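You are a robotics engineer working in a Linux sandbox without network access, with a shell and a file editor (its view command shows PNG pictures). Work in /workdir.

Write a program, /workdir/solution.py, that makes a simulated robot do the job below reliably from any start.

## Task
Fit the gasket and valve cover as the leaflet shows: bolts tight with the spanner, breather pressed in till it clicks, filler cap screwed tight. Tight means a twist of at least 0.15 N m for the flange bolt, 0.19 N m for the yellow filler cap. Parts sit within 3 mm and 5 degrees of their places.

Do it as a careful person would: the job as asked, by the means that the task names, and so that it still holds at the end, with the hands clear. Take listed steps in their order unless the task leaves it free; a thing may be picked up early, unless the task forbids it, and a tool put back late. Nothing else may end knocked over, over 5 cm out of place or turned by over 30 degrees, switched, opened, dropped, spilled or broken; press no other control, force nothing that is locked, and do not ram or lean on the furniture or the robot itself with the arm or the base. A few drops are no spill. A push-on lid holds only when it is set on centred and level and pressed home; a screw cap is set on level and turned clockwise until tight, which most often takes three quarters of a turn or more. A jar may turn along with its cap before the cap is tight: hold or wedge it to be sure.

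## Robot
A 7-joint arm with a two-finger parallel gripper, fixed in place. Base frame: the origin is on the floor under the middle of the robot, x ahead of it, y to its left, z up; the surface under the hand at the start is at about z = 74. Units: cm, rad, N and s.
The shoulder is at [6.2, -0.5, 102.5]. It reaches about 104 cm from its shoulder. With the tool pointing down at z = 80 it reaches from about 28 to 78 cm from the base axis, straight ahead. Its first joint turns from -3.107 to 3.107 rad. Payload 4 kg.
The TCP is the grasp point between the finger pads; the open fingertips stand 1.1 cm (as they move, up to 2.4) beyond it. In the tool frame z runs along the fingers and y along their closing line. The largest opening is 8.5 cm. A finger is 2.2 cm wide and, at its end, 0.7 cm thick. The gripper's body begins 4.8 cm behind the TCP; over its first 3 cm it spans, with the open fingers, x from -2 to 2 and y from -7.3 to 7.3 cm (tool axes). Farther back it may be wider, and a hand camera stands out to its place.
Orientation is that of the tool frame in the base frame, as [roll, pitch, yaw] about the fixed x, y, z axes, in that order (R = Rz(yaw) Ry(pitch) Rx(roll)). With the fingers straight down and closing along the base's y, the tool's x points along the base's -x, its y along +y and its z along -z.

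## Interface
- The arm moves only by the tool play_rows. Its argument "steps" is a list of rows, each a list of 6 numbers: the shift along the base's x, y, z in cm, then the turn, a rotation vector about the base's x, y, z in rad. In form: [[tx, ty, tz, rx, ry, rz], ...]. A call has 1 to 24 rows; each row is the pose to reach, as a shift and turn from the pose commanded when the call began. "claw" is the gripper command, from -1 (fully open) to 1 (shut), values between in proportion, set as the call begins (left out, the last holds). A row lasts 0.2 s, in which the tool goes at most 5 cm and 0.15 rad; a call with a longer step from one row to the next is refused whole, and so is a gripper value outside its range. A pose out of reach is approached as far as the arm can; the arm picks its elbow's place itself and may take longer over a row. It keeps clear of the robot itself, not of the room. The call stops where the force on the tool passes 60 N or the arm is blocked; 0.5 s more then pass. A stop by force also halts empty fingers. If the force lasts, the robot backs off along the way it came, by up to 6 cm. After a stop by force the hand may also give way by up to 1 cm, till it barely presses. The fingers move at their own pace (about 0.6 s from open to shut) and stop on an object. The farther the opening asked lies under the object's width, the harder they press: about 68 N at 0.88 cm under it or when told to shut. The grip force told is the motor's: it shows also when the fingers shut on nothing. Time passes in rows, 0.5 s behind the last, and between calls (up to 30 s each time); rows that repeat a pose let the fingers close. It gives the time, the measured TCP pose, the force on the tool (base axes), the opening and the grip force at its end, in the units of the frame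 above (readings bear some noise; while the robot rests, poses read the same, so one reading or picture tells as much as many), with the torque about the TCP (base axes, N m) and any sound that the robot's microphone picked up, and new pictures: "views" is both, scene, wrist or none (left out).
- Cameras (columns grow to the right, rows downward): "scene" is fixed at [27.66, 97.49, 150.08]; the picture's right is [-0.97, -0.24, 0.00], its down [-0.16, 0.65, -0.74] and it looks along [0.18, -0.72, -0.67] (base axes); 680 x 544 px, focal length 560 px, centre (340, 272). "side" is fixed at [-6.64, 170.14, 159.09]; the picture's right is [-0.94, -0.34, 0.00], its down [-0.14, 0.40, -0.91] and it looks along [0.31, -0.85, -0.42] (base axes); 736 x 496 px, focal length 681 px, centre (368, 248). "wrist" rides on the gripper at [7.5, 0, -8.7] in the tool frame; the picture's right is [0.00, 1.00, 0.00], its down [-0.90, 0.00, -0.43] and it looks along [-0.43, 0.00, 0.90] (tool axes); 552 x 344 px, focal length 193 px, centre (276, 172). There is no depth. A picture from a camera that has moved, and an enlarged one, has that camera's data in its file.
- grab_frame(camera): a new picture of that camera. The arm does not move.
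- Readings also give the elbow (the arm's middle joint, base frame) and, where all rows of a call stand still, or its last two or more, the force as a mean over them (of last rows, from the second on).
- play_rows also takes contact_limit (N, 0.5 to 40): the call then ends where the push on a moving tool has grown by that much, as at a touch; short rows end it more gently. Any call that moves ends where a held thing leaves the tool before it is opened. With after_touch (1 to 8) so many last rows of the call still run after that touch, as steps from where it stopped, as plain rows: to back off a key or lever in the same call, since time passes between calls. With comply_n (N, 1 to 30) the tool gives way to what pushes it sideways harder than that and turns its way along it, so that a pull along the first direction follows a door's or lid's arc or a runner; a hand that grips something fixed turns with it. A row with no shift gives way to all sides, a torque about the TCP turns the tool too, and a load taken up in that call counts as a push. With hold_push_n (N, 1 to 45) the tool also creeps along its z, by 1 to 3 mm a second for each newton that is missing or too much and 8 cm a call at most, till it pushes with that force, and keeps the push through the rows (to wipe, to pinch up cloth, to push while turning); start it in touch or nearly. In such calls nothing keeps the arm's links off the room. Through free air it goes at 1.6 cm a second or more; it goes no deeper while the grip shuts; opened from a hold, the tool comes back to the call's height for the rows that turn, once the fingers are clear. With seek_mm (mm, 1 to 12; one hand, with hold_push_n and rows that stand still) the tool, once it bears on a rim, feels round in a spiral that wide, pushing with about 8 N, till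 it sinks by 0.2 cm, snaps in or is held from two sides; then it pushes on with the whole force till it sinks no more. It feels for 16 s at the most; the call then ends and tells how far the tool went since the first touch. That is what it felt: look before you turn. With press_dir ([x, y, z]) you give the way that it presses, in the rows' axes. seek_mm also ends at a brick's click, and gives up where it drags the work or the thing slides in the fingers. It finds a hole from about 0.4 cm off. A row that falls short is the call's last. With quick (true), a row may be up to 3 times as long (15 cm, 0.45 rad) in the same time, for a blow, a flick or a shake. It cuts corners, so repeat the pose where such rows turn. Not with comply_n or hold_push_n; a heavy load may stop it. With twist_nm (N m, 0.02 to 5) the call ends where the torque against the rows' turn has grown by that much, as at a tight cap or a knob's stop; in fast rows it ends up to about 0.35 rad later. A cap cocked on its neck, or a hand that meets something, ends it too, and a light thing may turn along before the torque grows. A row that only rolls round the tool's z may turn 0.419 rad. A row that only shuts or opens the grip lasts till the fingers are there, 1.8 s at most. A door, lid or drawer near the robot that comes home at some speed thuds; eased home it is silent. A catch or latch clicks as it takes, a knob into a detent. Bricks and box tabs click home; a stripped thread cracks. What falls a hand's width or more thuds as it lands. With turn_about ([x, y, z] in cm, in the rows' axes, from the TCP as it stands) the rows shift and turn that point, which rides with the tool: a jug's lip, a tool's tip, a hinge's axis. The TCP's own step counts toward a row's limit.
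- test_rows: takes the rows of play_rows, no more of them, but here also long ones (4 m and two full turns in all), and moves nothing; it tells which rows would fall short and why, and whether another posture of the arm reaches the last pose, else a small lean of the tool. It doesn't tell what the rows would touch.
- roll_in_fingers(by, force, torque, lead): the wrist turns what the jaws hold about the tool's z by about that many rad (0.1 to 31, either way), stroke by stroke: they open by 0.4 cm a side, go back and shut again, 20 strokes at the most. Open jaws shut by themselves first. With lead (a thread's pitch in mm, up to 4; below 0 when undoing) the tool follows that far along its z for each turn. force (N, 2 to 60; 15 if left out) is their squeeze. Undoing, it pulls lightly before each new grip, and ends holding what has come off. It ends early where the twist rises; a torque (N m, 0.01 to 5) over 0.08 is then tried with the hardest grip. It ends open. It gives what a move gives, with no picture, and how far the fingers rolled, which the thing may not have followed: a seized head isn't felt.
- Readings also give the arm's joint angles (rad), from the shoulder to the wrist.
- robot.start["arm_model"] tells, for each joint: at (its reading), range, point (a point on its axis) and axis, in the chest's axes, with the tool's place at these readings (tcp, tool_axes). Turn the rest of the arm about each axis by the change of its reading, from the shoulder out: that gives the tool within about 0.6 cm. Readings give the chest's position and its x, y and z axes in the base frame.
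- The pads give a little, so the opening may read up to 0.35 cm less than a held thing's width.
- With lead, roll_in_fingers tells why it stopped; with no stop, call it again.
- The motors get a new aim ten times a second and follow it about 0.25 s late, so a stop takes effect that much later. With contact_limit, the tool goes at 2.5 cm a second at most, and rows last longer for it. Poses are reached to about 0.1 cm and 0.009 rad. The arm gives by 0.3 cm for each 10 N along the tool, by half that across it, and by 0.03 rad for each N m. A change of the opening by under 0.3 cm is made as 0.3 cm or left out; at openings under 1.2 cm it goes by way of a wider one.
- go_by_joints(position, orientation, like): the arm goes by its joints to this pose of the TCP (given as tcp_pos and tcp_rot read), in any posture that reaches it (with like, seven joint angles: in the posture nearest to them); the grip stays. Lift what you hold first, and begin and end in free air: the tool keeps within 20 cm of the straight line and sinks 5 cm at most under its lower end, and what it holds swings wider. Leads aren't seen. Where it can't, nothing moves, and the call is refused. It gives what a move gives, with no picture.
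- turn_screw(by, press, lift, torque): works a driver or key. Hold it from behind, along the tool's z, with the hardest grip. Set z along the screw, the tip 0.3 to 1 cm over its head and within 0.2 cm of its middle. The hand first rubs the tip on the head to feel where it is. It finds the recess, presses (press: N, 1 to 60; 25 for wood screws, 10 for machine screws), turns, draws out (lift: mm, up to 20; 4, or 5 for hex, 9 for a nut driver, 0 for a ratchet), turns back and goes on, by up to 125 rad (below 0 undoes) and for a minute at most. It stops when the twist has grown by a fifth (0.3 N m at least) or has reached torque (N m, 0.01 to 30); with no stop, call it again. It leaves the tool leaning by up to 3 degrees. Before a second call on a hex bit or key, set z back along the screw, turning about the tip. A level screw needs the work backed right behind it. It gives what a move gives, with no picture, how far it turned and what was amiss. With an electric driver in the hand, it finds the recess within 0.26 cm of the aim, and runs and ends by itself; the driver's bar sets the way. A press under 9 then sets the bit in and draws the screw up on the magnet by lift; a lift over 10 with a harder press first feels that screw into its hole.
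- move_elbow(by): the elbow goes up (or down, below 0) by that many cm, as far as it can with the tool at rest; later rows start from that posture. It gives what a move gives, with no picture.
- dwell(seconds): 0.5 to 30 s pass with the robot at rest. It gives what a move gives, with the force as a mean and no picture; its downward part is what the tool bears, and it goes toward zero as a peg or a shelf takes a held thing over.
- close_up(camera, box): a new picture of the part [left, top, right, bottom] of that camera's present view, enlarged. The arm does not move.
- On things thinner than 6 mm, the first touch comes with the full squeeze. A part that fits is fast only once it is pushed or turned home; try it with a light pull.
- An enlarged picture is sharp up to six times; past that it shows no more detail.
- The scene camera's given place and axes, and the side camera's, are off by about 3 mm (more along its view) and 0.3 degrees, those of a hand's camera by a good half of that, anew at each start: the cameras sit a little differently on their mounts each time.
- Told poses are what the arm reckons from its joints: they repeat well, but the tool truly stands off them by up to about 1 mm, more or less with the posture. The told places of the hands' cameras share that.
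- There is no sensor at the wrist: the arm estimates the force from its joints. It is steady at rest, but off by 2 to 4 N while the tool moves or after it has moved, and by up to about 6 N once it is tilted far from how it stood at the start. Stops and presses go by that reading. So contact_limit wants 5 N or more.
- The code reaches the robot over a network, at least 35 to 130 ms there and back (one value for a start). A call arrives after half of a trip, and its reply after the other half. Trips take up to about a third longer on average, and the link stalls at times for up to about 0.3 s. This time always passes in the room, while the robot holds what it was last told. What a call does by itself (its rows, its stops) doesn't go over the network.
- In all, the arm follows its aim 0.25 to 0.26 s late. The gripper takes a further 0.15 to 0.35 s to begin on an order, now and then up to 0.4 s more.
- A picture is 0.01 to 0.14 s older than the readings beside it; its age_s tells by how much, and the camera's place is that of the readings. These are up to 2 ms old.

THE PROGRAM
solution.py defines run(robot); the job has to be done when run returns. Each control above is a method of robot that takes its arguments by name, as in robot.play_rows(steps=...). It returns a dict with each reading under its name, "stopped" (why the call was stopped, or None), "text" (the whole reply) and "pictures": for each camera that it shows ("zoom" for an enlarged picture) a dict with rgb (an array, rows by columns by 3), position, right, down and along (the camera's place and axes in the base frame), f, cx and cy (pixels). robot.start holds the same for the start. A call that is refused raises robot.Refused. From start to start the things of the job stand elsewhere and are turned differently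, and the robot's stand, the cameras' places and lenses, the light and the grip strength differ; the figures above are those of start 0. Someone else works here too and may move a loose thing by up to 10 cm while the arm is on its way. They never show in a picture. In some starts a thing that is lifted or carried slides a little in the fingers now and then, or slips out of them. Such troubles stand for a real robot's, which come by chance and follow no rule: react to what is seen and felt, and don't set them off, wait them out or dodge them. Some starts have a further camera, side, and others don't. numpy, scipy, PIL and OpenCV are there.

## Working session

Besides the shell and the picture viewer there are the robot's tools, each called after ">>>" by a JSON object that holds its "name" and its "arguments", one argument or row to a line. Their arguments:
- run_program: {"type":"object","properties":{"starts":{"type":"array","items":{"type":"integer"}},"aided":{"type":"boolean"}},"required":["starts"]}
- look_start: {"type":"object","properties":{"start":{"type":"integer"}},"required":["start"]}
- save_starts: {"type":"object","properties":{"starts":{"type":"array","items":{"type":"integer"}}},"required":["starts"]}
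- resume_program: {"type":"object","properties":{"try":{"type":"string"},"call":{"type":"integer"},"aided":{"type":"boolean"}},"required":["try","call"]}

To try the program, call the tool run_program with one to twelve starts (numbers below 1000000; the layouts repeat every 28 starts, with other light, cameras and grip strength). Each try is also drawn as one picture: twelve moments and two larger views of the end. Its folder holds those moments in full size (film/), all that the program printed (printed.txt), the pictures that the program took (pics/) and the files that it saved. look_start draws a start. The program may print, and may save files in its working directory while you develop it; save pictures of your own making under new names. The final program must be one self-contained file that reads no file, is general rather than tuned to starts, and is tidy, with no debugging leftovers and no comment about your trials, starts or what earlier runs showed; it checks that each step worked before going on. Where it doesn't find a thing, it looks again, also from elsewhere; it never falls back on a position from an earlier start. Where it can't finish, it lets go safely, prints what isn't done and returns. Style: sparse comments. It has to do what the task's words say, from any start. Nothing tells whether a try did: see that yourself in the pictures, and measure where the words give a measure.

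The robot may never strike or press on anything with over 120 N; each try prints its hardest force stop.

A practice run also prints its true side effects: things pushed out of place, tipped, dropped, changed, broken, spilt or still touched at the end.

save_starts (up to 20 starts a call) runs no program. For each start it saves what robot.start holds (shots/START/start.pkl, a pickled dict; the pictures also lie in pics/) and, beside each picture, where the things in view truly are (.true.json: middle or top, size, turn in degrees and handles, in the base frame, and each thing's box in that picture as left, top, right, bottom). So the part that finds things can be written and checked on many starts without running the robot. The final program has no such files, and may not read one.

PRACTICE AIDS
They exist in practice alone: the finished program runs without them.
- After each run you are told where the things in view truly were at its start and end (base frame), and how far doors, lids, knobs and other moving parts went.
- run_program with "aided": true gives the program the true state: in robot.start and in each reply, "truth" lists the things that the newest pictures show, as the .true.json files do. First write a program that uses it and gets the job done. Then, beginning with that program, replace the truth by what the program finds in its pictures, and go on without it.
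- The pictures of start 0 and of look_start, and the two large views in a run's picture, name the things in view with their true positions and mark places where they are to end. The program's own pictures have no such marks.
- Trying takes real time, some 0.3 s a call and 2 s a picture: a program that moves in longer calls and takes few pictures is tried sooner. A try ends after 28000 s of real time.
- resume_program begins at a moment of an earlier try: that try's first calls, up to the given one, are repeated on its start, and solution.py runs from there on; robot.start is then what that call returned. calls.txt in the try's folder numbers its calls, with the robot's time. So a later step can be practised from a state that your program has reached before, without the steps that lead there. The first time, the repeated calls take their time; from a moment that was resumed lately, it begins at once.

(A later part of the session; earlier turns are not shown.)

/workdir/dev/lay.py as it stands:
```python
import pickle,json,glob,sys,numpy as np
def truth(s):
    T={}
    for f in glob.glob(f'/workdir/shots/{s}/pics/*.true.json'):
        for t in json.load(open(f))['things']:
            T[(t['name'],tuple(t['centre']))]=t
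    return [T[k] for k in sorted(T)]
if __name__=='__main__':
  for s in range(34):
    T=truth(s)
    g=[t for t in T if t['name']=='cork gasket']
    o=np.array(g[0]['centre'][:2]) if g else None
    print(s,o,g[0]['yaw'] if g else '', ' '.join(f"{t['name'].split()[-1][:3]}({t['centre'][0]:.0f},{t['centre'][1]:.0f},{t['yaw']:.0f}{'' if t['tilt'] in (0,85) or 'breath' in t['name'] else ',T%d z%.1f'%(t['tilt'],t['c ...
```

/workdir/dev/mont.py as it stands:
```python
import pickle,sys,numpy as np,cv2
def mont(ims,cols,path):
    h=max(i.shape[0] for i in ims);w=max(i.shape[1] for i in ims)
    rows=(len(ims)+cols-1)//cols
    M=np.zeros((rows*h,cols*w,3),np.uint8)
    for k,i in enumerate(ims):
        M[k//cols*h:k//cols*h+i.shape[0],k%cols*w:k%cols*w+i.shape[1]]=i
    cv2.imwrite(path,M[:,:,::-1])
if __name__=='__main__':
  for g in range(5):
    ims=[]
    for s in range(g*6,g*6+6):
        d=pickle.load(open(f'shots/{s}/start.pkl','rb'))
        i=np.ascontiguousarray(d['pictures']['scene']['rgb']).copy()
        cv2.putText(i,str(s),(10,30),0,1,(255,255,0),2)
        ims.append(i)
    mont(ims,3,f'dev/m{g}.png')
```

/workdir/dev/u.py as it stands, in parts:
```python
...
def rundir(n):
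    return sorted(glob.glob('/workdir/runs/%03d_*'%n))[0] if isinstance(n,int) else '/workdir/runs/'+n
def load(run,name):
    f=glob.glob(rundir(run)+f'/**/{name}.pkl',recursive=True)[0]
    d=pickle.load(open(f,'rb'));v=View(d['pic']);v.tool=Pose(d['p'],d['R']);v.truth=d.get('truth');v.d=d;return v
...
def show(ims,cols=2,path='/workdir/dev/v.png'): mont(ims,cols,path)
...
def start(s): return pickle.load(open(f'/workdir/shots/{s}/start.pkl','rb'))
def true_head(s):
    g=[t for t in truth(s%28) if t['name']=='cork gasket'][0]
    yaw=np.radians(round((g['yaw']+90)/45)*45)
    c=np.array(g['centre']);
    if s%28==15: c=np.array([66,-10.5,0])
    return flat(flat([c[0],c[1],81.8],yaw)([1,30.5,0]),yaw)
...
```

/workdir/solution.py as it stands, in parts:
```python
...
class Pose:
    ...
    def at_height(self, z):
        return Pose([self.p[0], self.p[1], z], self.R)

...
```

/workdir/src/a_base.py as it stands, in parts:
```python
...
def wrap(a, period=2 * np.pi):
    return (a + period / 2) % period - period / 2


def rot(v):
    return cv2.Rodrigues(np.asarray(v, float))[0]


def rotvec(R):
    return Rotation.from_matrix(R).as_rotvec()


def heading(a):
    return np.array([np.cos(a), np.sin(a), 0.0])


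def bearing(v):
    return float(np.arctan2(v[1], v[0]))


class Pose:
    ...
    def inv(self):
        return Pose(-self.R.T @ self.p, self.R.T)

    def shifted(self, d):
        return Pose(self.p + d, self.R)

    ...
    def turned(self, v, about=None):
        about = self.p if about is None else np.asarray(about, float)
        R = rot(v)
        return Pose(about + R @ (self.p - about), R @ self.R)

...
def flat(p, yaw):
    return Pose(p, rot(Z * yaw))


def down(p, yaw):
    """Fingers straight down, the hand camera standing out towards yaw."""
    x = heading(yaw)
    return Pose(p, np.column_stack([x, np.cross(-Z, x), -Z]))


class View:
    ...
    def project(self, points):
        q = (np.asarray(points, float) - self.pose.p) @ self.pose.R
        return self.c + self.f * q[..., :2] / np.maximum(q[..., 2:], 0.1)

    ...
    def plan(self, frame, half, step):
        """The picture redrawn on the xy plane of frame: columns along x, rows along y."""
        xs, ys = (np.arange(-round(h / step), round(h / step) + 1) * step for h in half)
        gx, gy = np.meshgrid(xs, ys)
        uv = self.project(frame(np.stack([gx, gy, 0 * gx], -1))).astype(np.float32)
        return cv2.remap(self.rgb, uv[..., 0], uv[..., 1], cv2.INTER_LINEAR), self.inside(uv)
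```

View /workdir/dev/v.png

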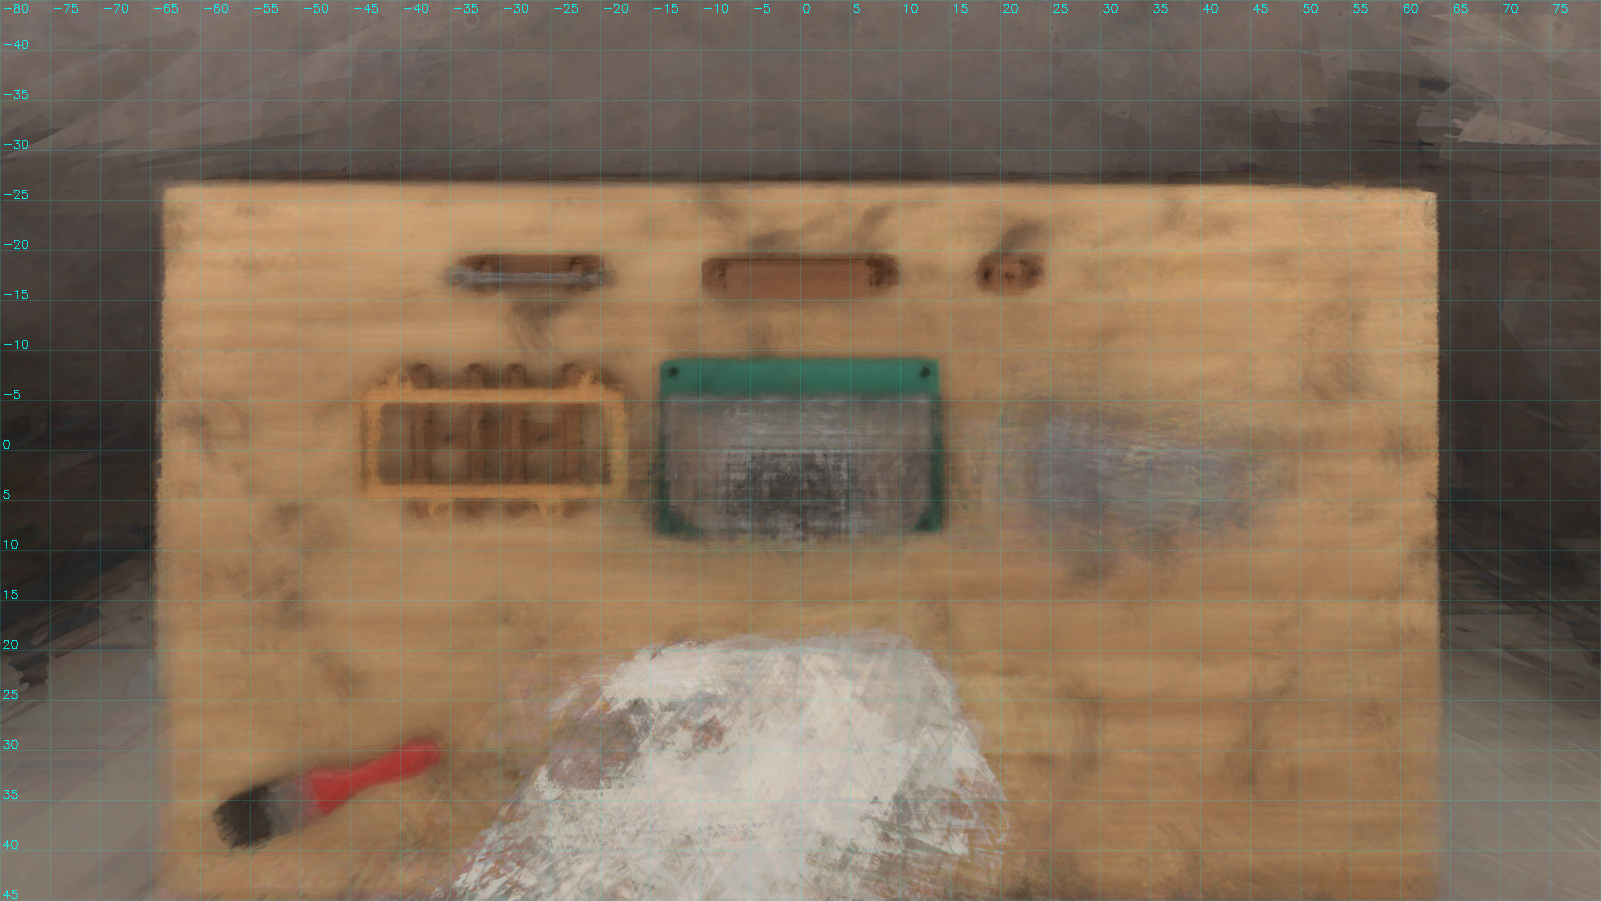

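```bash
cd /workdir && python3 - <<'E'
exec(open('dev/u.py').read())
import re
data=[]
for s in range(40):
    d=start(s);data.append((d['joint angles'],d['tcp_pos'],d['tcp_rot']))
for l in open('runs/004_start1/printed.txt'):
    m=re.findall(r'\[([-0-9., ]+)\]',l)
    if len(m)>=5: data.append((eval(m[4]),eval(m[0]),eval(m[1])))
def fk(q,p):
    R=rot(Z*q[0])@rot(Y*q[1]);e=p[:3]+R@[0,p[3],p[4]]
    R=R@rot(-Z*q[2])@rot(Y*q[3]);w=e+R@[0,p[5],p[6]]
    R=R@rot(-Z*q[4])@rot(Y*q[5])@rot(Z*(np.pi-q[6]))
    return Pose(w+R[:,2]*p[7],R)
r=least_squares(lambda p:np.concatenate([fk(q,p).p-t for q,t,_ in data]),[6,0,102.47,-1.2,42.08,-1.3,31.43,30.95])
print(r.x,np.abs(r.fun).max(),r.fun.std())
print(np.abs([rotvec(fk(q,r.x).R.T@Rotation.from_euler('xyz',e).as_matrix()) for q,t,e in data]).max(0))
for s in range(12):
    d=start(s);v=View(d['pictures']['wrist']);T=Pose(d['tcp_pos'],Rotation.from_euler('xyz',d['tcp_rot']).as_matrix());m=T.inv()*v.told
    print(m.p,m.R[:,2],m.R[:,0])
E
```

```text
[ 5.999  0.006 94.06  -1.175 42.074  1.301 31.438 22.529] 0.10102912500637196 0.030811923268465283
[0.002 0.003 0.003]
[ 7.53  -0.012 -8.84 ] [-0.43  -0.002  0.903] [-0.002  1.     0.002]
[ 7.54  -0.048 -8.84 ] [-0.431  0.001  0.902] [-0.002  1.    -0.001]
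[ 7.53  -0.031 -8.83 ] [-0.429  0.001  0.903] [-0.001  1.    -0.001]
[ 7.528 -0.037 -8.845] [-0.431 -0.001  0.902] [-0.001  1.     0.001]
[ 7.52 -0.03 -8.83] [-0.429  0.002  0.903] [-0.     1.    -0.002]
[ 7.53  -0.019 -8.82 ] [-0.431 -0.001  0.902] [0.001 1.    0.001]
[ 7.526 -0.048 -8.858] [-0.43  -0.001  0.903] [-0.001  1.     0.001]
[ 7.505 -0.018 -8.83 ] [-0.429 -0.002  0.903] [0.    1.    0.002]
[ 7.49  -0.011 -8.81 ] [-0.43  -0.001  0.903] [0.    1.    0.001]
[ 7.51   0.008 -8.83 ] [-0.428 -0.001  0.904] [-0.001  1.     0.   ]
[ 7.51  -0.031 -8.83 ] [-0.43  -0.002  0.903] [-0.002  1.     0.001]
[ 7.53  -0.048 -8.82 ] [-0.431 -0.001  0.902] [-0.001  1.     0.   ]
```

```bash
cd /workdir && python3 - <<'E'
exec(open('dev/u.py').read())
for n in 'gasket0 span0 span_ring span_open bolt0 block0 breather0 cap0 cover0 head0 head1 head2'.split():
    v=load(4,n);m=v.tool.inv()*v.told
    print(n,m.p,m.R[:,2]*1000,m.R[:,0]*1000)
for n in ('w0','w2'):
    v=load(5,n);m=v.tool.inv()*v.told
    print(n,m.p,m.R[:,2]*1000,m.R[:,0]*1000)
print(v.project(v.tool([[1.1,-1.005,2.39],[1.1,1.005,2.39],[1.1,-1.66,2.39],[1.1,1.66,2.39],[.6,1.66,2.39],[1.1,-1.66,-1.36],[1.1,1.66,-1.36]])))
E
```

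```text
gasket0 [ 7.52  -0.039 -8.86 ] [-429.723   -2.115  902.958] [ -0.947 999.998   1.892]
span0 [ 7.524 -0.01  -8.882] [-429.803   -2.524  902.919] [ -0.254 999.996   2.675]
span_ring [ 7.524 -0.01  -8.882] [-429.885   -2.548  902.88 ] [ -0.204 999.996   2.725]
span_open [ 7.525  0.    -8.882] [-430.005   -2.569  902.823] [ -0.254 999.996   2.724]
bolt0 [ 7.497 -0.045 -8.878] [-428.517   -1.457  903.532] [ -1.923 999.998   0.701]
block0 [ 7.526  0.007 -8.828] [-430.767   -3.357  902.457] [ -1.625 999.994   2.944]
breather0 [ 7.502  0.016 -8.835] [-429.182   -1.652  903.217] [ -1.146 999.999   1.285]
cap0 [ 7.515 -0.001 -8.79 ] [-430.998   -2.249  902.35 ] [ -0.974 999.997   2.028]
cover0 [ 7.5   -0.052 -8.862] [-428.804   -1.461  903.396] [ -2.111 999.998   0.616]
head0 [ 7.54  -0.036 -8.82 ] [-430.049   -2.391  902.803] [ -1.984 999.997   1.703]
head1 [ 7.525 -0.013 -8.83 ] [-428.787   -0.48   903.406] [ -3.161 999.995  -0.969]
head2 [ 7.549 -0.044 -8.815] [-431.799    0.114  901.97 ] [ -1.498 999.999  -0.844]
w0 [ 7.526 -0.001 -8.833] [-429.27    -1.698  903.174] [ -4.081 999.992  -0.06 ]
w2 [ 7.518 -0.016 -8.85 ] [-428.33    -0.829  903.622] [ -2.318 999.997  -0.181]
[[183.151  45.405]
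 [361.215  45.03 ]
 [125.135  45.528]
 [419.251  44.908]
 [416.909  82.865]
 [ 73.787 269.62 ]
 [472.624 268.844]]
```

```bash
cd /workdir && cat > src/b_arm.py <<'E'


# ---------------------------------------------------------------- the arm's shape

SHOULDER = np.array([6.0, 0.0, 102.47])
UPPER_ARM = np.array([0.0, -1.18, 42.07])
FOREARM = np.array([0.0, 1.30, 31.44])
HAND_LENGTH = 30.94
JOINT_LOW = np.array([-3.05, -2.19, -3.05, 0.15, -3.05, -2.04, -3.05])
JOINT_HIGH = np.array([3.05, 2.19, 3.05, 2.53, 3.05, 2.04, 3.05])
FULLY_OPEN = 8.5


class Trouble(Exception):
    pass


def fingertip(width):
    """How far the fingertips stand beyond the TCP at this opening."""
    return np.sqrt(5.71 ** 2 - (width / 2 - 0.62) ** 2) - 3.32


def forward(q):
    R = rot(Z * q[0]) @ rot(Y * q[1])
    elbow = SHOULDER + R @ UPPER_ARM
    R = R @ rot(-Z * q[2]) @ rot(Y * q[3])
    wrist = elbow + R @ FOREARM
    R = R @ rot(-Z * q[4]) @ rot(Y * q[5]) @ rot(Z * (np.pi - q[6]))
    return elbow, wrist, Pose(wrist + R[:, 2] * HAND_LENGTH, R)


def inverse(pose, swivel):
    """The postures that reach pose with the third joint at swivel."""
    w = pose.p - pose.R[:, 2] * HAND_LENGTH - SHOULDER
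    twist = rot(-Z * swivel)
    u = UPPER_ARM @ twist
    k = (w @ w - u @ u - FOREARM @ FOREARM) / 2 - u[1] * FOREARM[1]
    k /= FOREARM[2] * np.hypot(u[0], u[2])
    if abs(k) > 1:
        return []
    bend = np.arctan2(u[0], u[2]) + np.arccos(k)
    lower = twist @ rot(Y * bend)
    v = UPPER_ARM + lower @ FOREARM
    out = w[0] ** 2 + w[1] ** 2 - v[1] ** 2
    if out <= 0:
        return []
    q1 = bearing(w) - np.arctan2(v[1], np.sqrt(out))
    q2 = np.arctan2(np.sqrt(out), w[2]) - np.arctan2(v[0], v[2])
    W = (rot(Z * q1) @ rot(Y * q2) @ lower).T @ pose.R
    q5, q6 = -np.arctan2(W[1, 2], W[0, 2]), np.arccos(np.clip(W[2, 2], -1, 1))
    q7 = np.pi - np.arctan2(W[2, 1], -W[2, 0])
    return [wrap(np.array([q1, q2, swivel, bend, q5 + flip, sign * q6, q7 + flip]))
            for flip, sign in ((0, 1), (np.pi, -1))]


def slack(q):
    return min((q - JOINT_LOW).min(), (JOINT_HIGH - q).min())


def awkwardness(q):
    room = np.minimum(q - JOINT_LOW, JOINT_HIGH - q)
    return (0.6 * abs(q[2]) + 12 * np.sum(np.maximum(0.45 - room, 0) ** 2)
            + 30 * max(0.3 - abs(q[5]), 0) ** 2 + 0.15 * abs(q[4]))


def posture(pose, margin=0.12):
    """The easiest posture for pose, or None."""
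    best = None
    for swivel in (0, 0.35, -0.35, 0.7, -0.7, 1.1, -1.1):
        if best is not None and awkwardness(best) < 0.6 * abs(swivel):
            break
        for q in inverse(pose, swivel):
            if slack(q) > margin and (best is None or awkwardness(q) < awkwardness(best)):
                best = q
    return best


def follow(q, poses, margin=0.06):
    """The posture after passing through poses from q, or None where a joint runs out."""
    for pose in poses:
        options = inverse(pose, q[2])
        if not options:
            return None
        nearest = min(options, key=lambda o: np.abs(o - q).max())
        if np.abs(nearest - q).max() > 1.0 or slack(nearest) < margin:
            return None
        q = nearest
    return q


def between(a, b, n):
    d, v = b.p - a.p, rotvec(b.R @ a.R.T)
    return [a.turned(v * k / n).shifted(d * k / n) for k in range(1, n + 1)]


def balls(xs, ys, zs, radius):
    points = np.stack(np.meshgrid(xs, ys, zs), -1).reshape(-1, 3)
    return np.column_stack([points, np.full(len(points), radius)])


def carried(pose, spheres):
    return np.column_stack([pose(spheres[:, :3]), spheres[:, 3]])


HAND_BODY = np.vstack([
    balls([0], [-2, 0, 2], [-6.8], 2.1), balls([0], [0], [-9.5, -12], 4.0),
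    balls([0], [0], [-16, -20, -24, -28], 4.9), balls([8.1], [0], [-10], 2.1),
    balls([5.5], [0], [-11.3], 1.2), balls([-5], [0], [-9.4, -11], 2.2),
    balls([5.5], [-3, 0, 3], [-16.5, -19], 2.6)])


@lru_cache(maxsize=64)
def hand_spheres(width):
    """Spheres (x, y, z, radius) that fill the hand, in the tool frame."""
    h, tip, sides = width / 2, fingertip(width), np.array([-1, 1])
    knuckle, hinge = np.array([h + 2.5, tip - 5.0]), np.array([5.5 + 0.25 * h, -6.4])
    parts = [HAND_BODY,
             balls(np.linspace(-0.77, 0.77, 5), sides * (h + 0.33), tip - np.arange(0.33, 3.8, 0.45), 0.33),
             balls([-0.4, 0.4], sides * (h + 0.95), tip - np.arange(1.05, 4, 0.5), 0.37),
             balls([-1.2, 0, 1.2], sides * (h + 0.8), [tip - 4.5, tip - 5.7], 0.8)]
    for t in np.linspace(0, 1, 5):
        y, z = knuckle + t * (hinge - knuckle)
        parts.append(balls(sides * (0.6 + 0.4 * t), sides * y, [z], 0.85 + 0.25 * t))
    parts.append(balls([-0.8, 0.8], sides * (4.5 + 0.35 * h), [-8.2], 1.4))
    return np.vstack(parts)


class Boxes:
    """Obstacles, each given as a frame and two opposite corners in it."""

    def __init__(self, items):
        self.centre = np.array([f((np.array(lo) + hi) / 2) for f, lo, hi in items])
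        self.half = np.array([(np.array(hi) - lo) / 2 for _, lo, hi in items])
        self.R = np.array([f.R for f, _, _ in items])

    def gaps(self, spheres):
        d = np.abs((spheres[None, :, :3] - self.centre[:, None]) @ self.R) - self.half[:, None]
        d = np.linalg.norm(np.maximum(d, 0), axis=2) + np.minimum(d.max(2), 0)
        return d.min(0) - spheres[:, 3]

    def to_hand(self, pose, width):
        return self.gaps(carried(pose, hand_spheres(round(width, 1)))).min()

    def to_arm(self, q, spheres):
        elbow, wrist, tool = forward(q)
        links = np.column_stack([np.linspace(elbow, wrist, 7), np.full(7, 6.0)])
        return self.gaps(np.vstack([carried(tool, spheres), links])).min()


# ---------------------------------------------------------------- moving and looking

class Arm:
    def __init__(self, robot):
        self.robot = robot
        self.sounds = []
        self.note(robot.start)
        self.aim = self.pose
        self.cameras = {name: View(p) for name, p in robot.start["pictures"].items()}
        self.told_mount = self.pose.inv() * self.cameras["wrist"].told
        self.correction = {name: Pose() for name in self.cameras}

    @property
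    def mount(self):
        return self.told_mount * self.correction["wrist"]

    def note(self, reply):
        self.reply = reply
        self.pose = Pose(reply["tcp_pos"], Rotation.from_euler("xyz", reply["tcp_rot"]).as_matrix())
        self.q = np.array(reply["joint angles"])
        self.opening = reply["opening"]
        self.force, self.torque = np.array(reply["ft_force"]), np.array(reply["torque"])
        return reply

    def call(self, name, **arguments):
        reply = self.note(getattr(self.robot, name)(**arguments))
        self.aim = self.pose
        return reply

    def play(self, poses, **options):
        """Runs through poses, one to a row; returns why it stopped, or None."""
        for first in range(0, len(poses), 24):
            part = poses[first:first + 24]
            steps = [np.r_[p.p - self.aim.p, rotvec(p.R @ self.aim.R.T)].tolist() for p in part]
            reply = self.note(self.robot.play_rows(steps=steps, **options))
            self.aim = part[-1]
            short = "out of reach" in reply["text"]
            if reply["stopped"] or short or "hold_push_n" in options or "comply_n" in options:
                self.aim = self.pose
            if reply["stopped"] or short:
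                return reply["stopped"] or "out of reach"
        return None

    def line(self, goal, step=2.5, turn=0.12, **options):
        n = max(np.linalg.norm(goal.p - self.aim.p) / step,
                np.linalg.norm(rotvec(goal.R @ self.aim.R.T)) / turn, 1)
        return self.play(between(self.aim, goal, int(np.ceil(n))) + [goal], **options)

    def shift(self, d, **options):
        return self.line(self.aim.shifted(d), **options)

    def grip(self, width):
        self.play([self.aim] * 3, claw=float(np.clip(1 - 2 * width / FULLY_OPEN, -1, 1)))
        return self.opening

    def swing(self, goal, q):
        angles = Rotation.from_matrix(goal.R).as_euler("xyz")
        reply = self.call("go_by_joints", position=goal.p.tolist(), orientation=angles.tolist(), like=q.tolist())
        if reply["stopped"]:
            raise Trouble("the arm was stopped on its way: %s" % reply["stopped"])
        self.aim = goal

    def go(self, goal, obstacles, q=None, load=None):
        """Travels to goal clear of the obstacles, rising at either end as far as needed."""
        q = posture(goal) if q is None else q
        if q is None:
            raise Trouble("a pose is out of reach")
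        spheres = hand_spheres(round(self.opening, 1))
        if load is not None:
            spheres = np.vstack([spheres, load])

        def raised(pose, at, height):
            inwards = -heading(bearing(pose.p - SHOULDER))
            for pull in (0, 0.25, -0.25, 0.6):
                up = pose.shifted(height * (Z + pull * inwards))
                there = follow(at, between(pose, up, 3), 0.02) if height else at
                if there is not None:
                    return height, up, there, obstacles.to_arm(there, spheres)
            return None

        starts, ends = ([r for r in (raised(p, at, h) for h in (0, 5, 10, 16, 24, 32)) if r]
                        for p, at in ((self.aim, self.q), (goal, q)))
        routes = sorted(((a, b) for a in starts for b in ends), key=lambda r: r[0][0] + r[1][0])
        for (rise, start, q0, gap0), (drop, end, q1, gap1) in routes:
            way = np.linalg.norm(end.p - start.p) + 10 * np.abs(q1 - q0).max()
            ts = np.linspace(0, 1, int(way / 2) + 3)
            wanted = np.minimum(3.0, np.minimum(gap0 + 0.15 * way * ts, gap1 + 0.15 * way * (1 - ts)) - 0.3)
            if any(obstacles.to_arm(q0 + t * (q1 - q0), spheres) < w for t, w in zip(ts, wanted)):
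                continue
            if rise and self.line(start):
                raise Trouble("the arm could not rise")
            if np.abs(q1 - q0).max() < 0.25:
                self.line(end)
            else:
                try:
                    self.swing(end, q1)
                except self.robot.Refused as refusal:
                    print("refused", refusal)  # DEV
                    n = int(np.abs(q1 - q0).sum() / 0.1 + way / 4) + 1
                    self.play([forward(q0 + t * (q1 - q0))[2] for t in np.linspace(0, 1, n + 1)[1:]] + [end])
            if drop:
                self.line(goal)
            if np.linalg.norm(self.pose.p - goal.p) > 0.5 or np.linalg.norm(rotvec(self.pose.R @ goal.R.T)) > 0.05:
                raise Trouble("the arm did not reach its pose")
            return
        raise Trouble("there is no clear way for the arm")

    def snap(self, points, camera="wrist", margin=0.0):
        """An enlarged picture that shows the points with margin (cm) around them."""
        view = self.cameras[camera]
        view.pose = self.pose * self.mount if camera == "wrist" else view.told * self.correction[camera]
        points = np.atleast_2d(points)
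        uv = np.clip(view.project(points) + 0.5, 0, view.size)
        pad = margin * view.f / max(((points - view.pose.p) @ view.pose.R[:, 2]).min(), 3)
        low, high = uv.min(0) - pad, uv.max(0) + pad
        half = view.size * np.clip(((high - low) / view.size).max(), 1 / 6, 1) / 2
        middle = np.clip((low + high) / 2, half, view.size - half)
        box = [int(round(v)) for v in np.r_[middle - half, middle + half]]
        reply = self.robot.close_up(camera=camera, box=box)
        view = View(reply["pictures"]["zoom"], self.correction[camera])
        view.tool, view.opening = self.pose, self.opening
        dev_picture(reply, view, camera)  # DEV
        return view

    def eye(self, target, distance, yaw, slant=0.0, ahead=0.14):
        """The tool pose from which the hand camera sees target clear of the fingers.

        The sight line leans by slant from the vertical, back towards the robot.
        """
        sight = np.array([-np.sin(ahead), 0, np.cos(ahead)])
        pose = down(np.zeros(3), yaw).turned(np.cross(heading(yaw), Z) * ahead)
        pose = pose.turned(np.cross(heading(bearing(target - SHOULDER)), Z) * slant)
        return pose.shifted(target - pose(self.mount.p + distance * sight))
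E
sed -i '1i from functools import lru_cache\n' src/a_base.py
cat > src/z_dev.py <<'E'


# DEV-ONLY SECTION
import pickle, inspect, time
DEV = dict(n=0, truth=None, log=None)
STD = ('clock','tcp_pos','tcp_rot','ft_force','torque','opening','finger_force','joint angles','elbow','chest position','chest axes',"joints allow a turn about the tool's z of")
def dev_log(*a):
    if DEV['log'] is None: DEV['log'] = open('log.txt', 'w')
    print(*a, file=DEV['log'], flush=True)
def dev_picture(reply, view, camera):
    DEV['n'] += 1
    who = [f.function for f in inspect.stack(0)[2:6]]
    view.number = DEV['n']
    pic = dict(reply['pictures']['zoom']); pic['rgb'] = cv2.imencode('.png', view.rgb)[1]
    pickle.dump(dict(pic=pic, p=view.tool.p, R=view.tool.R, cp=view.pose.p, cR=view.pose.R, truth=reply.get('truth'), opening=view.opening, who=who, camera=camera), open('v%03d.pkl' % DEV['n'], 'wb'))
    dev_log('PIC', DEV['n'], camera, who)
class DevRobot:
    def __init__(self, robot):
        self.r = robot; self.Refused = robot.Refused; self.n = 0
        s = dict(robot.start)
        if 'arm_model' not in s or s.get('clock', 1) > 0:
            s = dict(robot.dwell(seconds=0.5)); s['pictures'] = {}
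            for k in ('wrist', 'scene', 'side'):
                s['pictures'][k] = robot.grab_frame(camera=k)['pictures'][k]
            self.n = 4
        self.start = s
    def __getattr__(self, name):
        def f(**kw):
            self.n += 1
            r = getattr(self.r, name)(**kw)
            if r.get('truth'): DEV['truth'] = r['truth']
            if 'tcp_pos' in r:
                k = {a: b for a, b in kw.items() if a not in ('steps', 'like', 'position', 'orientation')}
                extra = [l for l in r['text'].split('\n') if l.split(':')[0] not in STD]
                who = [x.function for x in inspect.stack(0)[1:7] if x.function not in ('play', 'line', 'call', 'shift', 'run', '<module>')][:2]
                DEV['line'] = ' '.join(map(str, (self.n, r['clock'], name[:4], k, r['tcp_pos'], r['tcp_rot'], 'F', r['ft_force'], 'T', r['torque'], 'o', r['opening'], r['finger_force'], r['stopped'] or '', extra or '')))
                dev_log(DEV['line'], '/'.join(who), 'q', r['joint angles'])
            return r
        return f
def say(*a):
    a = [np.round(x, 3).tolist() if isinstance(x, (np.ndarray, float)) else '<%s %s>' % (np.round(x.p, 2).tolist(), np.round(np.degrees(rotvec(x.R)), 1).tolist()) if isinstance(x, Pose) else x for x in a]
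    print(*a); dev_log('#', *a)
def last(tag=''): print(tag, DEV['line'])
def tru(name): return [t for t in DEV['truth'] or [] if name in t['name']]
E
cat > dev/coarse.py <<'E'
exec(open('/workdir/dev/u.py').read())
def chroma(rgb):
    c = rgb.astype(np.float32) + 4
    return c / c.sum(-1, keepdims=True)
def greenness(rgb):
    c = chroma(rgb)
    return np.clip((c[..., 1] - c[..., 0] - 0.04) / 0.06, 0, 1) * (c[..., 1] > c[..., 2])
def find_plate(views):
    step, half = 0.5, (70, 100)
    frame = Pose([45, 0, 74.8])
    total = count = 0
    for view in views:
        rgb, seen = view.plan(frame, half, step)
        total = np.maximum(total, greenness(rgb) * seen)
    gx, gy = np.meshgrid(*[np.arange(-44, 45) * step] * 2)
    best = (0, None)
    for yaw in np.radians(np.arange(0, 180, 3)):
        u, v = np.abs(gx * np.cos(yaw) + gy * np.sin(yaw)), np.abs(gy * np.cos(yaw) - gx * np.sin(yaw))
        rim = (u < 9) & (v < 14) & ((u > 5.4) | (v > 12.7))
        kernel = np.where(rim, 1.0, -1.0 * ((u < 12) & (v < 17))) / rim.sum()
        score = cv2.filter2D(total.astype(np.float32), -1, kernel, borderType=cv2.BORDER_CONSTANT)
        _, top, _, (col, row) = cv2.minMaxLoc(score)
        if top > best[0]:
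            p = frame([col * step - half[0], row * step - half[1], 0])
            best = (top, flat(p, bearing(p) + wrap(yaw - bearing(p), np.pi)))
    return best
for s in range(40):
    d=start(s);H=true_head(s);o=[]
    for cams in (['scene'],['scene','wrist'],['scene','wrist','side']):
        sc,P=find_plate([View(d['pictures'][k]) for k in cams])
        o.append('%.2f %s %.0f'%(sc,np.round(H.inv()(P.p)[:2],1),np.degrees(P.yaw-H.yaw)))
    print(s,' | '.join(o))
E
python3 dev/coarse.py
```

```text
0 0.50 [-1.   0.5] 0 | 0.49 [-0.5  0.5] 0 | 0.47 [-0.5  0.5] 0
1 0.48 [ 0.  -0.5] 0 | 0.51 [ 0.  -0.5] 0 | 0.42 [0.  0.5] -3
2 0.51 [ 0.  -0.5] 0 | 0.51 [ 0.  -0.5] 0 | 0.42 [ 0.  -0.5] 0
3 0.46 [0. 0.] 0 | 0.44 [-0.5  0. ] 0 | 0.44 [ 0. -1.] 3
4 0.53 [-0.5  0.5] 0 | 0.50 [-0.5  0.5] 0 | 0.49 [0. 0.] 3
5 0.55 [-0.5  0.5] 0 | 0.49 [-0.5  0.5] 0 | 0.47 [-0.5  0.5] 0
6 0.43 [-0.5  0.5] 0 | 0.47 [-0.5  0.5] 0 | 0.39 [ 0.  -0.5] 0
7 0.50 [-1.   0.5] 0 | 0.39 [-1.   0.5] 0 | 0.39 [-0.5  0. ] 3
8 0.50 [0. 0.] 0 | 0.49 [0. 0.] 0 | 0.64 [0. 0.] 0
9 0.51 [0.  0.5] 0 | 0.46 [0.  0.5] 0 | 0.35 [0. 0.] -3
10 0.46 [0. 0.] 0 | 0.47 [0. 0.] 0 | 0.47 [0. 0.] 0
11 0.51 [ 0. -1.] 0 | 0.51 [ 0. -1.] 0 | 0.30 [-0.5  0.5] 3
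12 0.49 [-0.5  1. ] 0 | 0.49 [-0.5  1. ] 0 | 0.50 [-0.5  0.5] 3
13 0.49 [ 0.  -1.5] 0 | 0.46 [-0.5 -1. ] 0 | 0.44 [-0.5 -1.5] 3
14 0.42 [0.6 0.3] -0 | 0.46 [0.6 0.3] -0 | 0.33 [0.3 0.6] -0
15 0.48 [-0.5  0. ] 0 | 0.54 [-0.5  0. ] 0 | 0.48 [ 0.  -0.5] 3
16 0.48 [0. 0.] 0 | 0.57 [0. 0.] 0 | 0.54 [0. 0.] -3
17 0.49 [-0.5  0. ] 0 | 0.52 [-0.5  0. ] 0 | 0.48 [-0.5 -1. ] 0
18 0.43 [-0.4  0.2] -0 | 0.50 [-0.1 -0.2] -0 | 0.40 [-0.4  0.2] -0
19 0.44 [-1. -1.] 0 | 0.40 [-1. -1.] 0 | 0.38 [-0.5  0.5] -3
20 0.50 [ 0.  -0.5] 0 | 0.53 [ 0.  -0.5] 0 | 0.49 [0. 0.] 3
21 0.42 [-0.9  0.2] 0 | 0.48 [-0.5 -0.2] 0 | 0.49 [-0.5  2. ] 0
22 0.49 [-0.5 -0.5] 0 | 0.47 [-0.5 -0.5] 0 | 0.43 [-0.5  0.5] 0
23 0.47 [-0.5  1. ] 0 | 0.49 [-0.5  1. ] 0 | 0.40 [0.  0.5] -3
24 0.53 [-0.5 -1. ] 0 | 0.53 [-0.5 -1. ] 0 | 0.43 [ 0.  -0.5] -3
25 0.49 [-0.5  0. ] 0 | 0.52 [-0.5  0. ] 0 | 0.48 [-0.5  0. ] 0
26 0.47 [ 0.5 -0.5] 0 | 0.51 [ 0.  -0.5] 0 | 0.45 [0. 1.] 0
27 0.48 [-1.  0.] 0 | 0.45 [-0.5  0. ] 0 | 0.35 [0.  0.5] -3
28 0.50 [-0.5  0. ] 0 | 0.50 [-0.5  0. ] 0 | 0.50 [-0.5  0. ] 0
29 0.46 [ 0. -1.] 0 | 0.47 [ 0. -1.] 0 | 0.44 [ 0.  -1.5] 0
30 0.45 [-0.5 -0.5] 0 | 0.45 [-0.5  0. ] 0 | 0.43 [-0.5  0. ] 0
31 0.49 [0. 1.] 0 | 0.50 [-0.5  1. ] 0 | 0.46 [-0.5  1. ] 3
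32 0.52 [0.  0.5] 0 | 0.52 [0.  0.5] 0 | 0.45 [0.  0.5] 3
33 0.49 [0. 0.] 0 | 0.50 [0. 0.] 0 | 0.47 [ 0.  -0.5] -3
34 0.47 [-0.5  0. ] 0 | 0.52 [-0.5  0. ] 0 | 0.16 [-0.5  0. ] 0
35 0.48 [-1.  1.] 0 | 0.44 [-1.  1.] 0 | 0.33 [0. 1.] 3
36 0.50 [ 0. -1.] 0 | 0.59 [ 0. -1.] 0 | 0.46 [ 0. -1.] 0
37 0.50 [-0.5  0. ] 0 | 0.45 [-0.5  0. ] 0 | 0.40 [-0.5 -0.5] 0
38 0.49 [0.  0.5] 0 | 0.50 [0.  0.5] 0 | 0.33 [-0.5  1. ] -3
39 0.52 [-0.5  0. ] 0 | 0.55 [-0.5  0. ] 0 | 0.49 [-0.5 -0.5] 0
```

```bash
cd /workdir && cat > src/c_see.py <<'E'


# ---------------------------------------------------------------- seeing

TABLE = 74.0


def chroma(rgb):
    c = rgb.astype(np.float32) + 4
    return c / c.sum(-1, keepdims=True)


def greenness(rgb):
    c = chroma(rgb)
    return np.clip((c[..., 1] - c[..., 0] - 0.04) / 0.06, 0, 1) * (c[..., 1] > c[..., 2])


def find_plate(views):
    """The green plate under the cylinder head, its x pointing away from the robot; or None."""
    step, half = 0.5, (80, 100)
    frame = Pose([30, 0, TABLE + 0.8])
    plans = [view.plan(frame, half, step) for view in views]
    green = np.mean([greenness(rgb) * seen for rgb, seen in plans], 0).astype(np.float32)
    gx, gy = np.meshgrid(*[np.arange(-44, 45) * step] * 2)
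    best, found = 0.12, None
    for yaw in np.radians(np.arange(0, 180, 3)):
        u, v = np.abs(gx * np.cos(yaw) + gy * np.sin(yaw)), np.abs(gy * np.cos(yaw) - gx * np.sin(yaw))
        rim = (u < 9) & (v < 14) & ((u > 5.4) | (v > 12.7))
        kernel = np.where(rim, 1.0, -1.0 * ((u < 12) & (v < 17))) / rim.sum()
        _, score, _, spot = cv2.minMaxLoc(cv2.filter2D(green, -1, kernel, borderType=cv2.BORDER_CONSTANT))
        if score > best:
            p = frame(np.r_[np.array(spot) * step - half, 0])
            best, found = score, flat(p, bearing(p) + wrap(yaw - bearing(p), np.pi))
    return found
E
cat > exp/e3.py <<'E'

def run(robot):
    robot = DevRobot(robot)
    a = Arm(robot)
    H = find_plate([a.cameras['scene'], a.cameras['wrist']]).at_height(81.8)
    B = H.at_height(74)
    obs = Boxes([(B, (-27, -64, -5), (60, 64, 3)), (B, (-9, -14, 0), (9, 14, 11)), (B, (-15, 14, 0), (20, 60, 6)), (B, (16, -28, 0), (40, 28, 9)), (B, (20, -28, 0), (40, 28, 18)), (B, (24, -28, 0), (40, 28, 27))])
    def look(p, dist, pts, margin, yaw=None, slants=(0, .15, .3, .45, .6, -.2, -.4), tag=''):
        p = np.array(p, float)
        y = bearing(p - SHOULDER) if yaw is None else yaw
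        for s in slants:
            g = a.eye(p, dist, y, s)
            q = posture(g, 0.2)
            if q is not None:
                a.go(g, obs, q)
                v = a.snap(pts, margin=margin)
                dev_log('TAG', tag, v.number)
                return v
        say('cannot look', tag)
    box = lambda F, x, y: F([[i * x, j * y, 0] for i in (-1, 1) for j in (-1, 1)])
    look(H.p, 26, box(H, 7.6, 13), 2, H.yaw, tag='head')
    dev_log('TAG', 'fingers', a.snap(a.pose([[1.1, -5, 1.1], [1.1, 5, 1.1], [1.1, -5, -2.5], [1.1, 5, -2.5]]), margin=.3).number)
    dev_log('TAG', 'scene', a.snap(B([[-27, -45, 0], [-27, 55, 0], [30, -30, 27], [30, 25, 27], [15, 55, 0]]), 'scene').number)
    T = list(DEV['truth'])
    K = B * Pose([-17.5, 0, 3])
    for y, d, s in ((0, 20, 0), (1.4, 26, 0), (-1.4, 26, 0), (0, 20, .6)):
        look(K.p, d, box(K, 1.5, 7), 1.5, H.yaw + y, (s, s + .15), tag='block')
    for x, y in ((-12, -26), (-15, 8), (-14, 42), (6, 32)):
        F = B * Pose([x, y, 0])
        look(F.p, 42, box(F, 15, 24), 0, H.yaw, tag='survey')
        T += [t for t in DEV['truth'] if t not in T]
    for t in sorted(T, key=lambda t: -H.inv()(t['centre'])[1]):
        p = np.array(t['centre']); n = t['name'].split()[-1]
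        if n == 'leaflet': continue
        if n in ('cover', 'gasket', 'spanner'):
            F = flat(p, np.radians(t['yaw']))
            b = bearing(p - SHOULDER)
            look(p, 22 if n == 'spanner' else 28, box(F, t['size'][0] / 2, t['size'][1] / 2), 1.5, b + wrap(F.yaw + np.pi / 2 - b, np.pi), tag=n)
        else:
            look(p, 22, p, 4.5, tag=n)
    a.go(down(B([-15, 5, 14]), 0.5), obs)
    dev_log('TAG', 'hand', a.snap(a.pose([0, 0, -14]), 'side', 18).number)
E
cat > build.sh <<'E'
#!/bin/bash
cd /workdir
cat $(ls src/[a-y]_*.py) src/z_dev.py "$@" > solution.py && python3 -c "import ast;ast.parse(open('/workdir/solution.py').read())" && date
E
chmod +x build.sh; ./build.sh exp/e3.py; python3 - <<'E'
exec(open('/workdir/solution.py').read())
rng=np.random.default_rng(0);e=0
for i in range(200):
    q=rng.uniform(JOINT_LOW,JOINT_HIGH)*[.3,0,.3,1,1,1,1]+[0,.6,0,0,0,0,0]
    e=max(e,min([np.abs(o-q).max() for o in inverse(forward(q)[2],q[2])]))
print(e,len(hand_spheres(2.0)))
E
```

```text
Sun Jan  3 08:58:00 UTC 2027
1.5787371410169726e-12 159
```

>>> {"name": "run_program", "arguments": {
  "starts": [16,1,9,18,21,6],
  "aided": true
}}

```text
start 16: the program ran to its end; ended at 70 s after 38 calls; force stops 0; side effects: none; picture: runs/006_start16/film.png
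truly, at the start (base frame, cm): cork gasket middle [56.0, -25.5, 75.5], turned -90.0 degrees; small valve cover middle [60.2, 42.3, 76.7], turned -88.0 degrees; flange bolt middle [44.9, 24.8, 74.5], turned -122.0 degrees; flange bolt middle [37.4, 20.5, 74.5], turned 66.0 degrees; flange bolt middle [43.9, 17.7, 74.5], turned 121.0 degrees; flange bolt middle [46.8, -9.4, 74.5], turned -175.0 degrees; breather valve middle [53.2, 24.4, 74.9], turned -135.0 degrees; yellow filler cap middle [38.2, 34.0, 75.7], turned -163.0 degrees; combination spanner middle [39.5, -22.0, 75.8], turned -90.0 degrees
truly, at the end (base frame, cm): cork gasket middle [56.0, -25.5, 75.5], turned -90.0 degrees; small valve cover middle [60.2, 42.3, 76.7], turned -88.0 degrees; flange bolt middle [44.9, 24.8, 74.5], turned -122.0 degrees; flange bolt middle [37.4, 20.5, 74.5], turned 66.0 degrees; flange bolt middle [43.9, 17.7, 74.5], turned 121.0 degrees; flange bolt middle [46.8, -9.4, 74.5], turned -175.0 degrees; breather valve middle [53.2, 24.4, 74.9], turned -135.0 degrees; yellow filler cap middle [38.2, 34.0, 75.7], turned -163.0 degrees; combination spanner middle [39.5, -22.0, 75.8], turned -90.0 degrees; leaflet middle [86.9, 14.1, 87.3], turned -95.0 degrees
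cannot look block
cannot look block

start 1: the program ran to its end; ended at 71 s after 40 calls; force stops 0; side effects: none; picture: runs/006_start1/film.png
truly, at the start (base frame, cm): cork gasket middle [61.0, -10.5, 75.5], turned -90.0 degrees; small valve cover middle [58.2, 62.7, 76.7], turned 112.0 degrees; flange bolt middle [40.2, 59.4, 74.5], turned -169.0 degrees; flange bolt middle [48.3, 22.1, 74.5], turned -128.0 degrees; flange bolt middle [39.6, 4.6, 74.5], turned -102.0 degrees; flange bolt middle [51.8, 29.9, 74.9], turned -179.0 degrees; breather valve middle [45.5, 35.6, 74.9], turned -65.0 degrees; yellow filler cap middle [56.5, 41.7, 75.7], turned -95.0 degrees; combination spanner middle [44.5, -7.0, 75.8], turned -90.0 degrees
truly, at the end (base frame, cm): cork gasket middle [61.0, -10.5, 75.5], turned -90.0 degrees; small valve cover middle [58.2, 62.7, 76.7], turned 112.0 degrees; flange bolt middle [40.2, 59.4, 74.5], turned -169.0 degrees; flange bolt middle [48.3, 22.1, 74.5], turned -128.0 degrees; flange bolt middle [39.6, 4.6, 74.5], turned -102.0 degrees; flange bolt middle [51.8, 29.9, 74.9], turned -179.0 degrees; breather valve middle [45.5, 35.6, 74.9], turned -65.0 degrees; yellow filler cap middle [56.5, 41.7, 75.7], turned -95.0 degrees; combination spanner middle [44.5, -7.0, 75.8], turned -90.0 degrees; leaflet middle [88.0, 14.5, 87.3], turned -84.0 degrees
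cannot look block

start 9: the program ran to its end; ended at 71 s after 40 calls; force stops 0; side effects: none; picture: runs/006_start9/film.png
truly, at the start (base frame, cm): cork gasket middle [71.0, -15.5, 75.5], turned -90.0 degrees; small valve cover middle [74.4, 41.1, 76.7], turned 8.0 degrees; flange bolt middle [54.5, 39.5, 74.7], turned 43.0 degrees; flange bolt middle [53.8, 44.7, 74.5], turned -100.0 degrees; flange bolt middle [46.9, 38.9, 74.4], turned -91.0 degrees; flange bolt middle [60.1, 26.1, 74.5], turned -144.0 degrees; breather valve middle [51.2, 55.5, 74.9], turned 102.0 degrees; yellow filler cap middle [50.4, 26.1, 75.7], turned -125.0 degrees; combination spanner middle [54.5, -12.0, 75.8], turned -90.0 degrees
truly, at the end (base frame, cm): cork gasket middle [71.0, -15.5, 75.5], turned -90.0 degrees; small valve cover middle [74.4, 41.1, 76.7], turned 8.0 degrees; flange bolt middle [54.5, 39.5, 74.7], turned 43.0 degrees; flange bolt middle [53.8, 44.7, 74.5], turned -100.0 degrees; flange bolt middle [46.9, 38.9, 74.4], turned -91.0 degrees; flange bolt middle [60.1, 26.1, 74.5], turned -144.0 degrees; breather valve middle [51.2, 55.5, 74.9], turned 102.0 degrees; yellow filler cap middle [50.4, 26.1, 75.7], turned -125.0 degrees; combination spanner middle [54.5, -12.0, 75.8], turned -90.0 degrees
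cannot look block

start 18: the program ran to its end; ended at 74 s after 40 calls; force stops 0; side effects: none; picture: runs/006_start18/film.png
truly, at the start (base frame, cm): cork gasket middle [7.4, -78.8, 75.5], turned -135.0 degrees; small valve cover middle [63.0, -32.7, 76.7], turned -131.0 degrees; flange bolt middle [14.2, -39.7, 74.5], turned -131.0 degrees; flange bolt middle [24.2, -42.8, 74.5], turned 147.0 degrees; flange bolt middle [-0.9, -71.2, 74.5], turned 74.0 degrees; flange bolt middle [4.8, -52.8, 74.5], turned 116.0 degrees; breather valve middle [43.6, -49.1, 74.9], turned 114.0 degrees; yellow filler cap middle [40.4, -34.3, 75.7], turned 85.0 degrees
truly, at the end (base frame, cm): cork gasket middle [7.4, -78.8, 75.5], turned -135.0 degrees; small valve cover middle [63.0, -32.7, 76.7], turned -131.0 degrees; flange bolt middle [14.2, -39.7, 74.5], turned -131.0 degrees; flange bolt middle [24.2, -42.8, 74.5], turned 147.0 degrees; flange bolt middle [-0.9, -71.2, 74.5], turned 74.0 degrees; flange bolt middle [4.8, -52.8, 74.5], turned 116.0 degrees; breather valve middle [43.6, -49.1, 74.9], turned 114.0 degrees; yellow filler cap middle [40.4, -34.3, 75.7], turned 85.0 degrees; combination spanner middle [-1.8, -64.7, 75.8], turned -135.0 degrees
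cannot look block

start 21: the program ran to its end; ended at 76 s after 42 calls; force stops 0; side effects: none; picture: runs/006_start21/film.png
truly, at the start (base frame, cm): cork gasket middle [57.6, 28.7, 75.5], turned -45.0 degrees; small valve cover middle [9.7, 79.3, 76.7], turned -37.0 degrees; flange bolt middle [32.8, 70.8, 74.5], turned 154.0 degrees; flange bolt middle [8.3, 59.3, 74.5], turned 144.0 degrees; flange bolt middle [37.8, 31.5, 74.5], turned -55.0 degrees; flange bolt middle [16.8, 52.5, 74.5], turned 131.0 degrees; breather valve middle [19.0, 59.7, 74.9], turned 113.0 degrees; yellow filler cap middle [1.0, 63.5, 75.7], turned 91.0 degrees; combination spanner middle [43.5, 19.4, 75.8], turned -45.0 degrees
truly, at the end (base frame, cm): cork gasket middle [57.6, 28.7, 75.5], turned -45.0 degrees; small valve cover middle [9.7, 79.3, 76.7], turned -37.0 degrees; flange bolt middle [32.8, 70.8, 74.5], turned 154.0 degrees; flange bolt middle [8.3, 59.3, 74.5], turned 144.0 degrees; flange bolt middle [37.8, 31.5, 74.5], turned -55.0 degrees; flange bolt middle [16.8, 52.5, 74.5], turned 131.0 degrees; breather valve middle [19.0, 59.7, 74.9], turned 113.0 degrees; yellow filler cap middle [1.0, 63.5, 75.7], turned 91.0 degrees; combination spanner middle [43.5, 19.4, 75.8], turned -45.0 degrees; leaflet middle [52.1, 76.9, 87.3], turned -60.0 degrees
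cannot look block
refused it found no way there; nothing moved

start 6: the program ran to its end; ended at 72 s after 42 calls; force stops 0; side effects: none; picture: runs/006_start6/film.png
truly, at the start (base frame, cm): cork gasket middle [51.0, -0.5, 75.5], turned -90.0 degrees; small valve cover middle [52.8, 66.0, 76.7], turned 89.0 degrees; flange bolt middle [58.5, 45.3, 74.9], turned 62.0 degrees; flange bolt middle [44.9, 47.8, 74.5], turned 93.0 degrees; flange bolt middle [50.4, 14.7, 74.5], turned -68.0 degrees; flange bolt middle [29.4, 18.1, 74.5], turned -96.0 degrees; breather valve middle [30.8, 62.8, 74.9], turned 104.0 degrees; yellow filler cap middle [39.7, 31.7, 75.7], turned 64.0 degrees; combination spanner middle [34.5, 3.0, 75.8], turned -90.0 degrees
truly, at the end (base frame, cm): cork gasket middle [51.0, -0.5, 75.5], turned -90.0 degrees; small valve cover middle [52.8, 66.0, 76.7], turned 89.0 degrees; flange bolt middle [58.5, 45.3, 74.9], turned 62.0 degrees; flange bolt middle [44.9, 47.8, 74.5], turned 93.0 degrees; flange bolt middle [50.4, 14.7, 74.5], turned -68.0 degrees; flange bolt middle [29.4, 18.1, 74.5], turned -96.0 degrees; breather valve middle [30.8, 62.8, 74.9], turned 104.0 degrees; yellow filler cap middle [39.7, 31.7, 75.7], turned 64.0 degrees; combination spanner middle [34.5, 3.0, 75.8], turned -90.0 degrees; leaflet middle [81.5, 34.3, 87.3], turned -84.0 degrees
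cannot look block
```

```bash
cd /workdir; ls runs; du -sh runs; df -h . | tail -1
```

```text
003_start1
004_start1
005_start1
006_start1
006_start16
006_start18
006_start21
006_start6
006_start9
156M	runs
/dev/vda        252G  1.7G   80G   3% /
```

```bash
cd /workdir && cat >> dev/u.py <<'E'
def pic(run,n):
    d=pickle.load(open(rundir(run)+'/v%03d.pkl'%n,'rb'));d['pic']['rgb']=cv2.imdecode(d['pic']['rgb'],1)
    v=View(d['pic']);v.pose=Pose(d['cp'],d['cR']);v.tool=Pose(d['p'],d['R']);v.truth=d.get('truth');v.opening=d['opening'];v.who=d['who'];v.number=n;v.camera=d['camera'];return v
def tagged(run,tag):
    return [pic(run,int(l.split()[2])) for l in open(rundir(run)+'/log.txt') if l.startswith('TAG') and l.split()[1] in tag.split()]
def allpics(run):
    return [pic(run,int(os.path.basename(f)[1:4])) for f in sorted(glob.glob(rundir(run)+'/v[0-9]*.pkl'))]
def lab(im,t):
    im=np.ascontiguousarray(im).copy();cv2.putText(im,str(t),(4,16),0,.55,(0,0,0),3);cv2.putText(im,str(t),(4,16),0,.55,(0,255,255),1);return im
def runs(n): return [os.path.basename(x) for x in sorted(glob.glob('/workdir/runs/%03d_*'%n),key=lambda x:int(x.split('start')[1].split('_')[0]))]
def snum(r): return int(r.split('start')[1].split('_')[0])
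def src(*names):
    for f in sorted(glob.glob('/workdir/src/[b-y]_*.py')): exec(compile(open(f).read(),f,'exec'),globals())
E
python3 -c "
exec(open('dev/u.py').read())
show([lab(cv2.resize(v.rgb,(480,300),interpolation=cv2.INTER_AREA),v.number) for v in allpics('006_start16')],4)"
```

```text
(no output)
```

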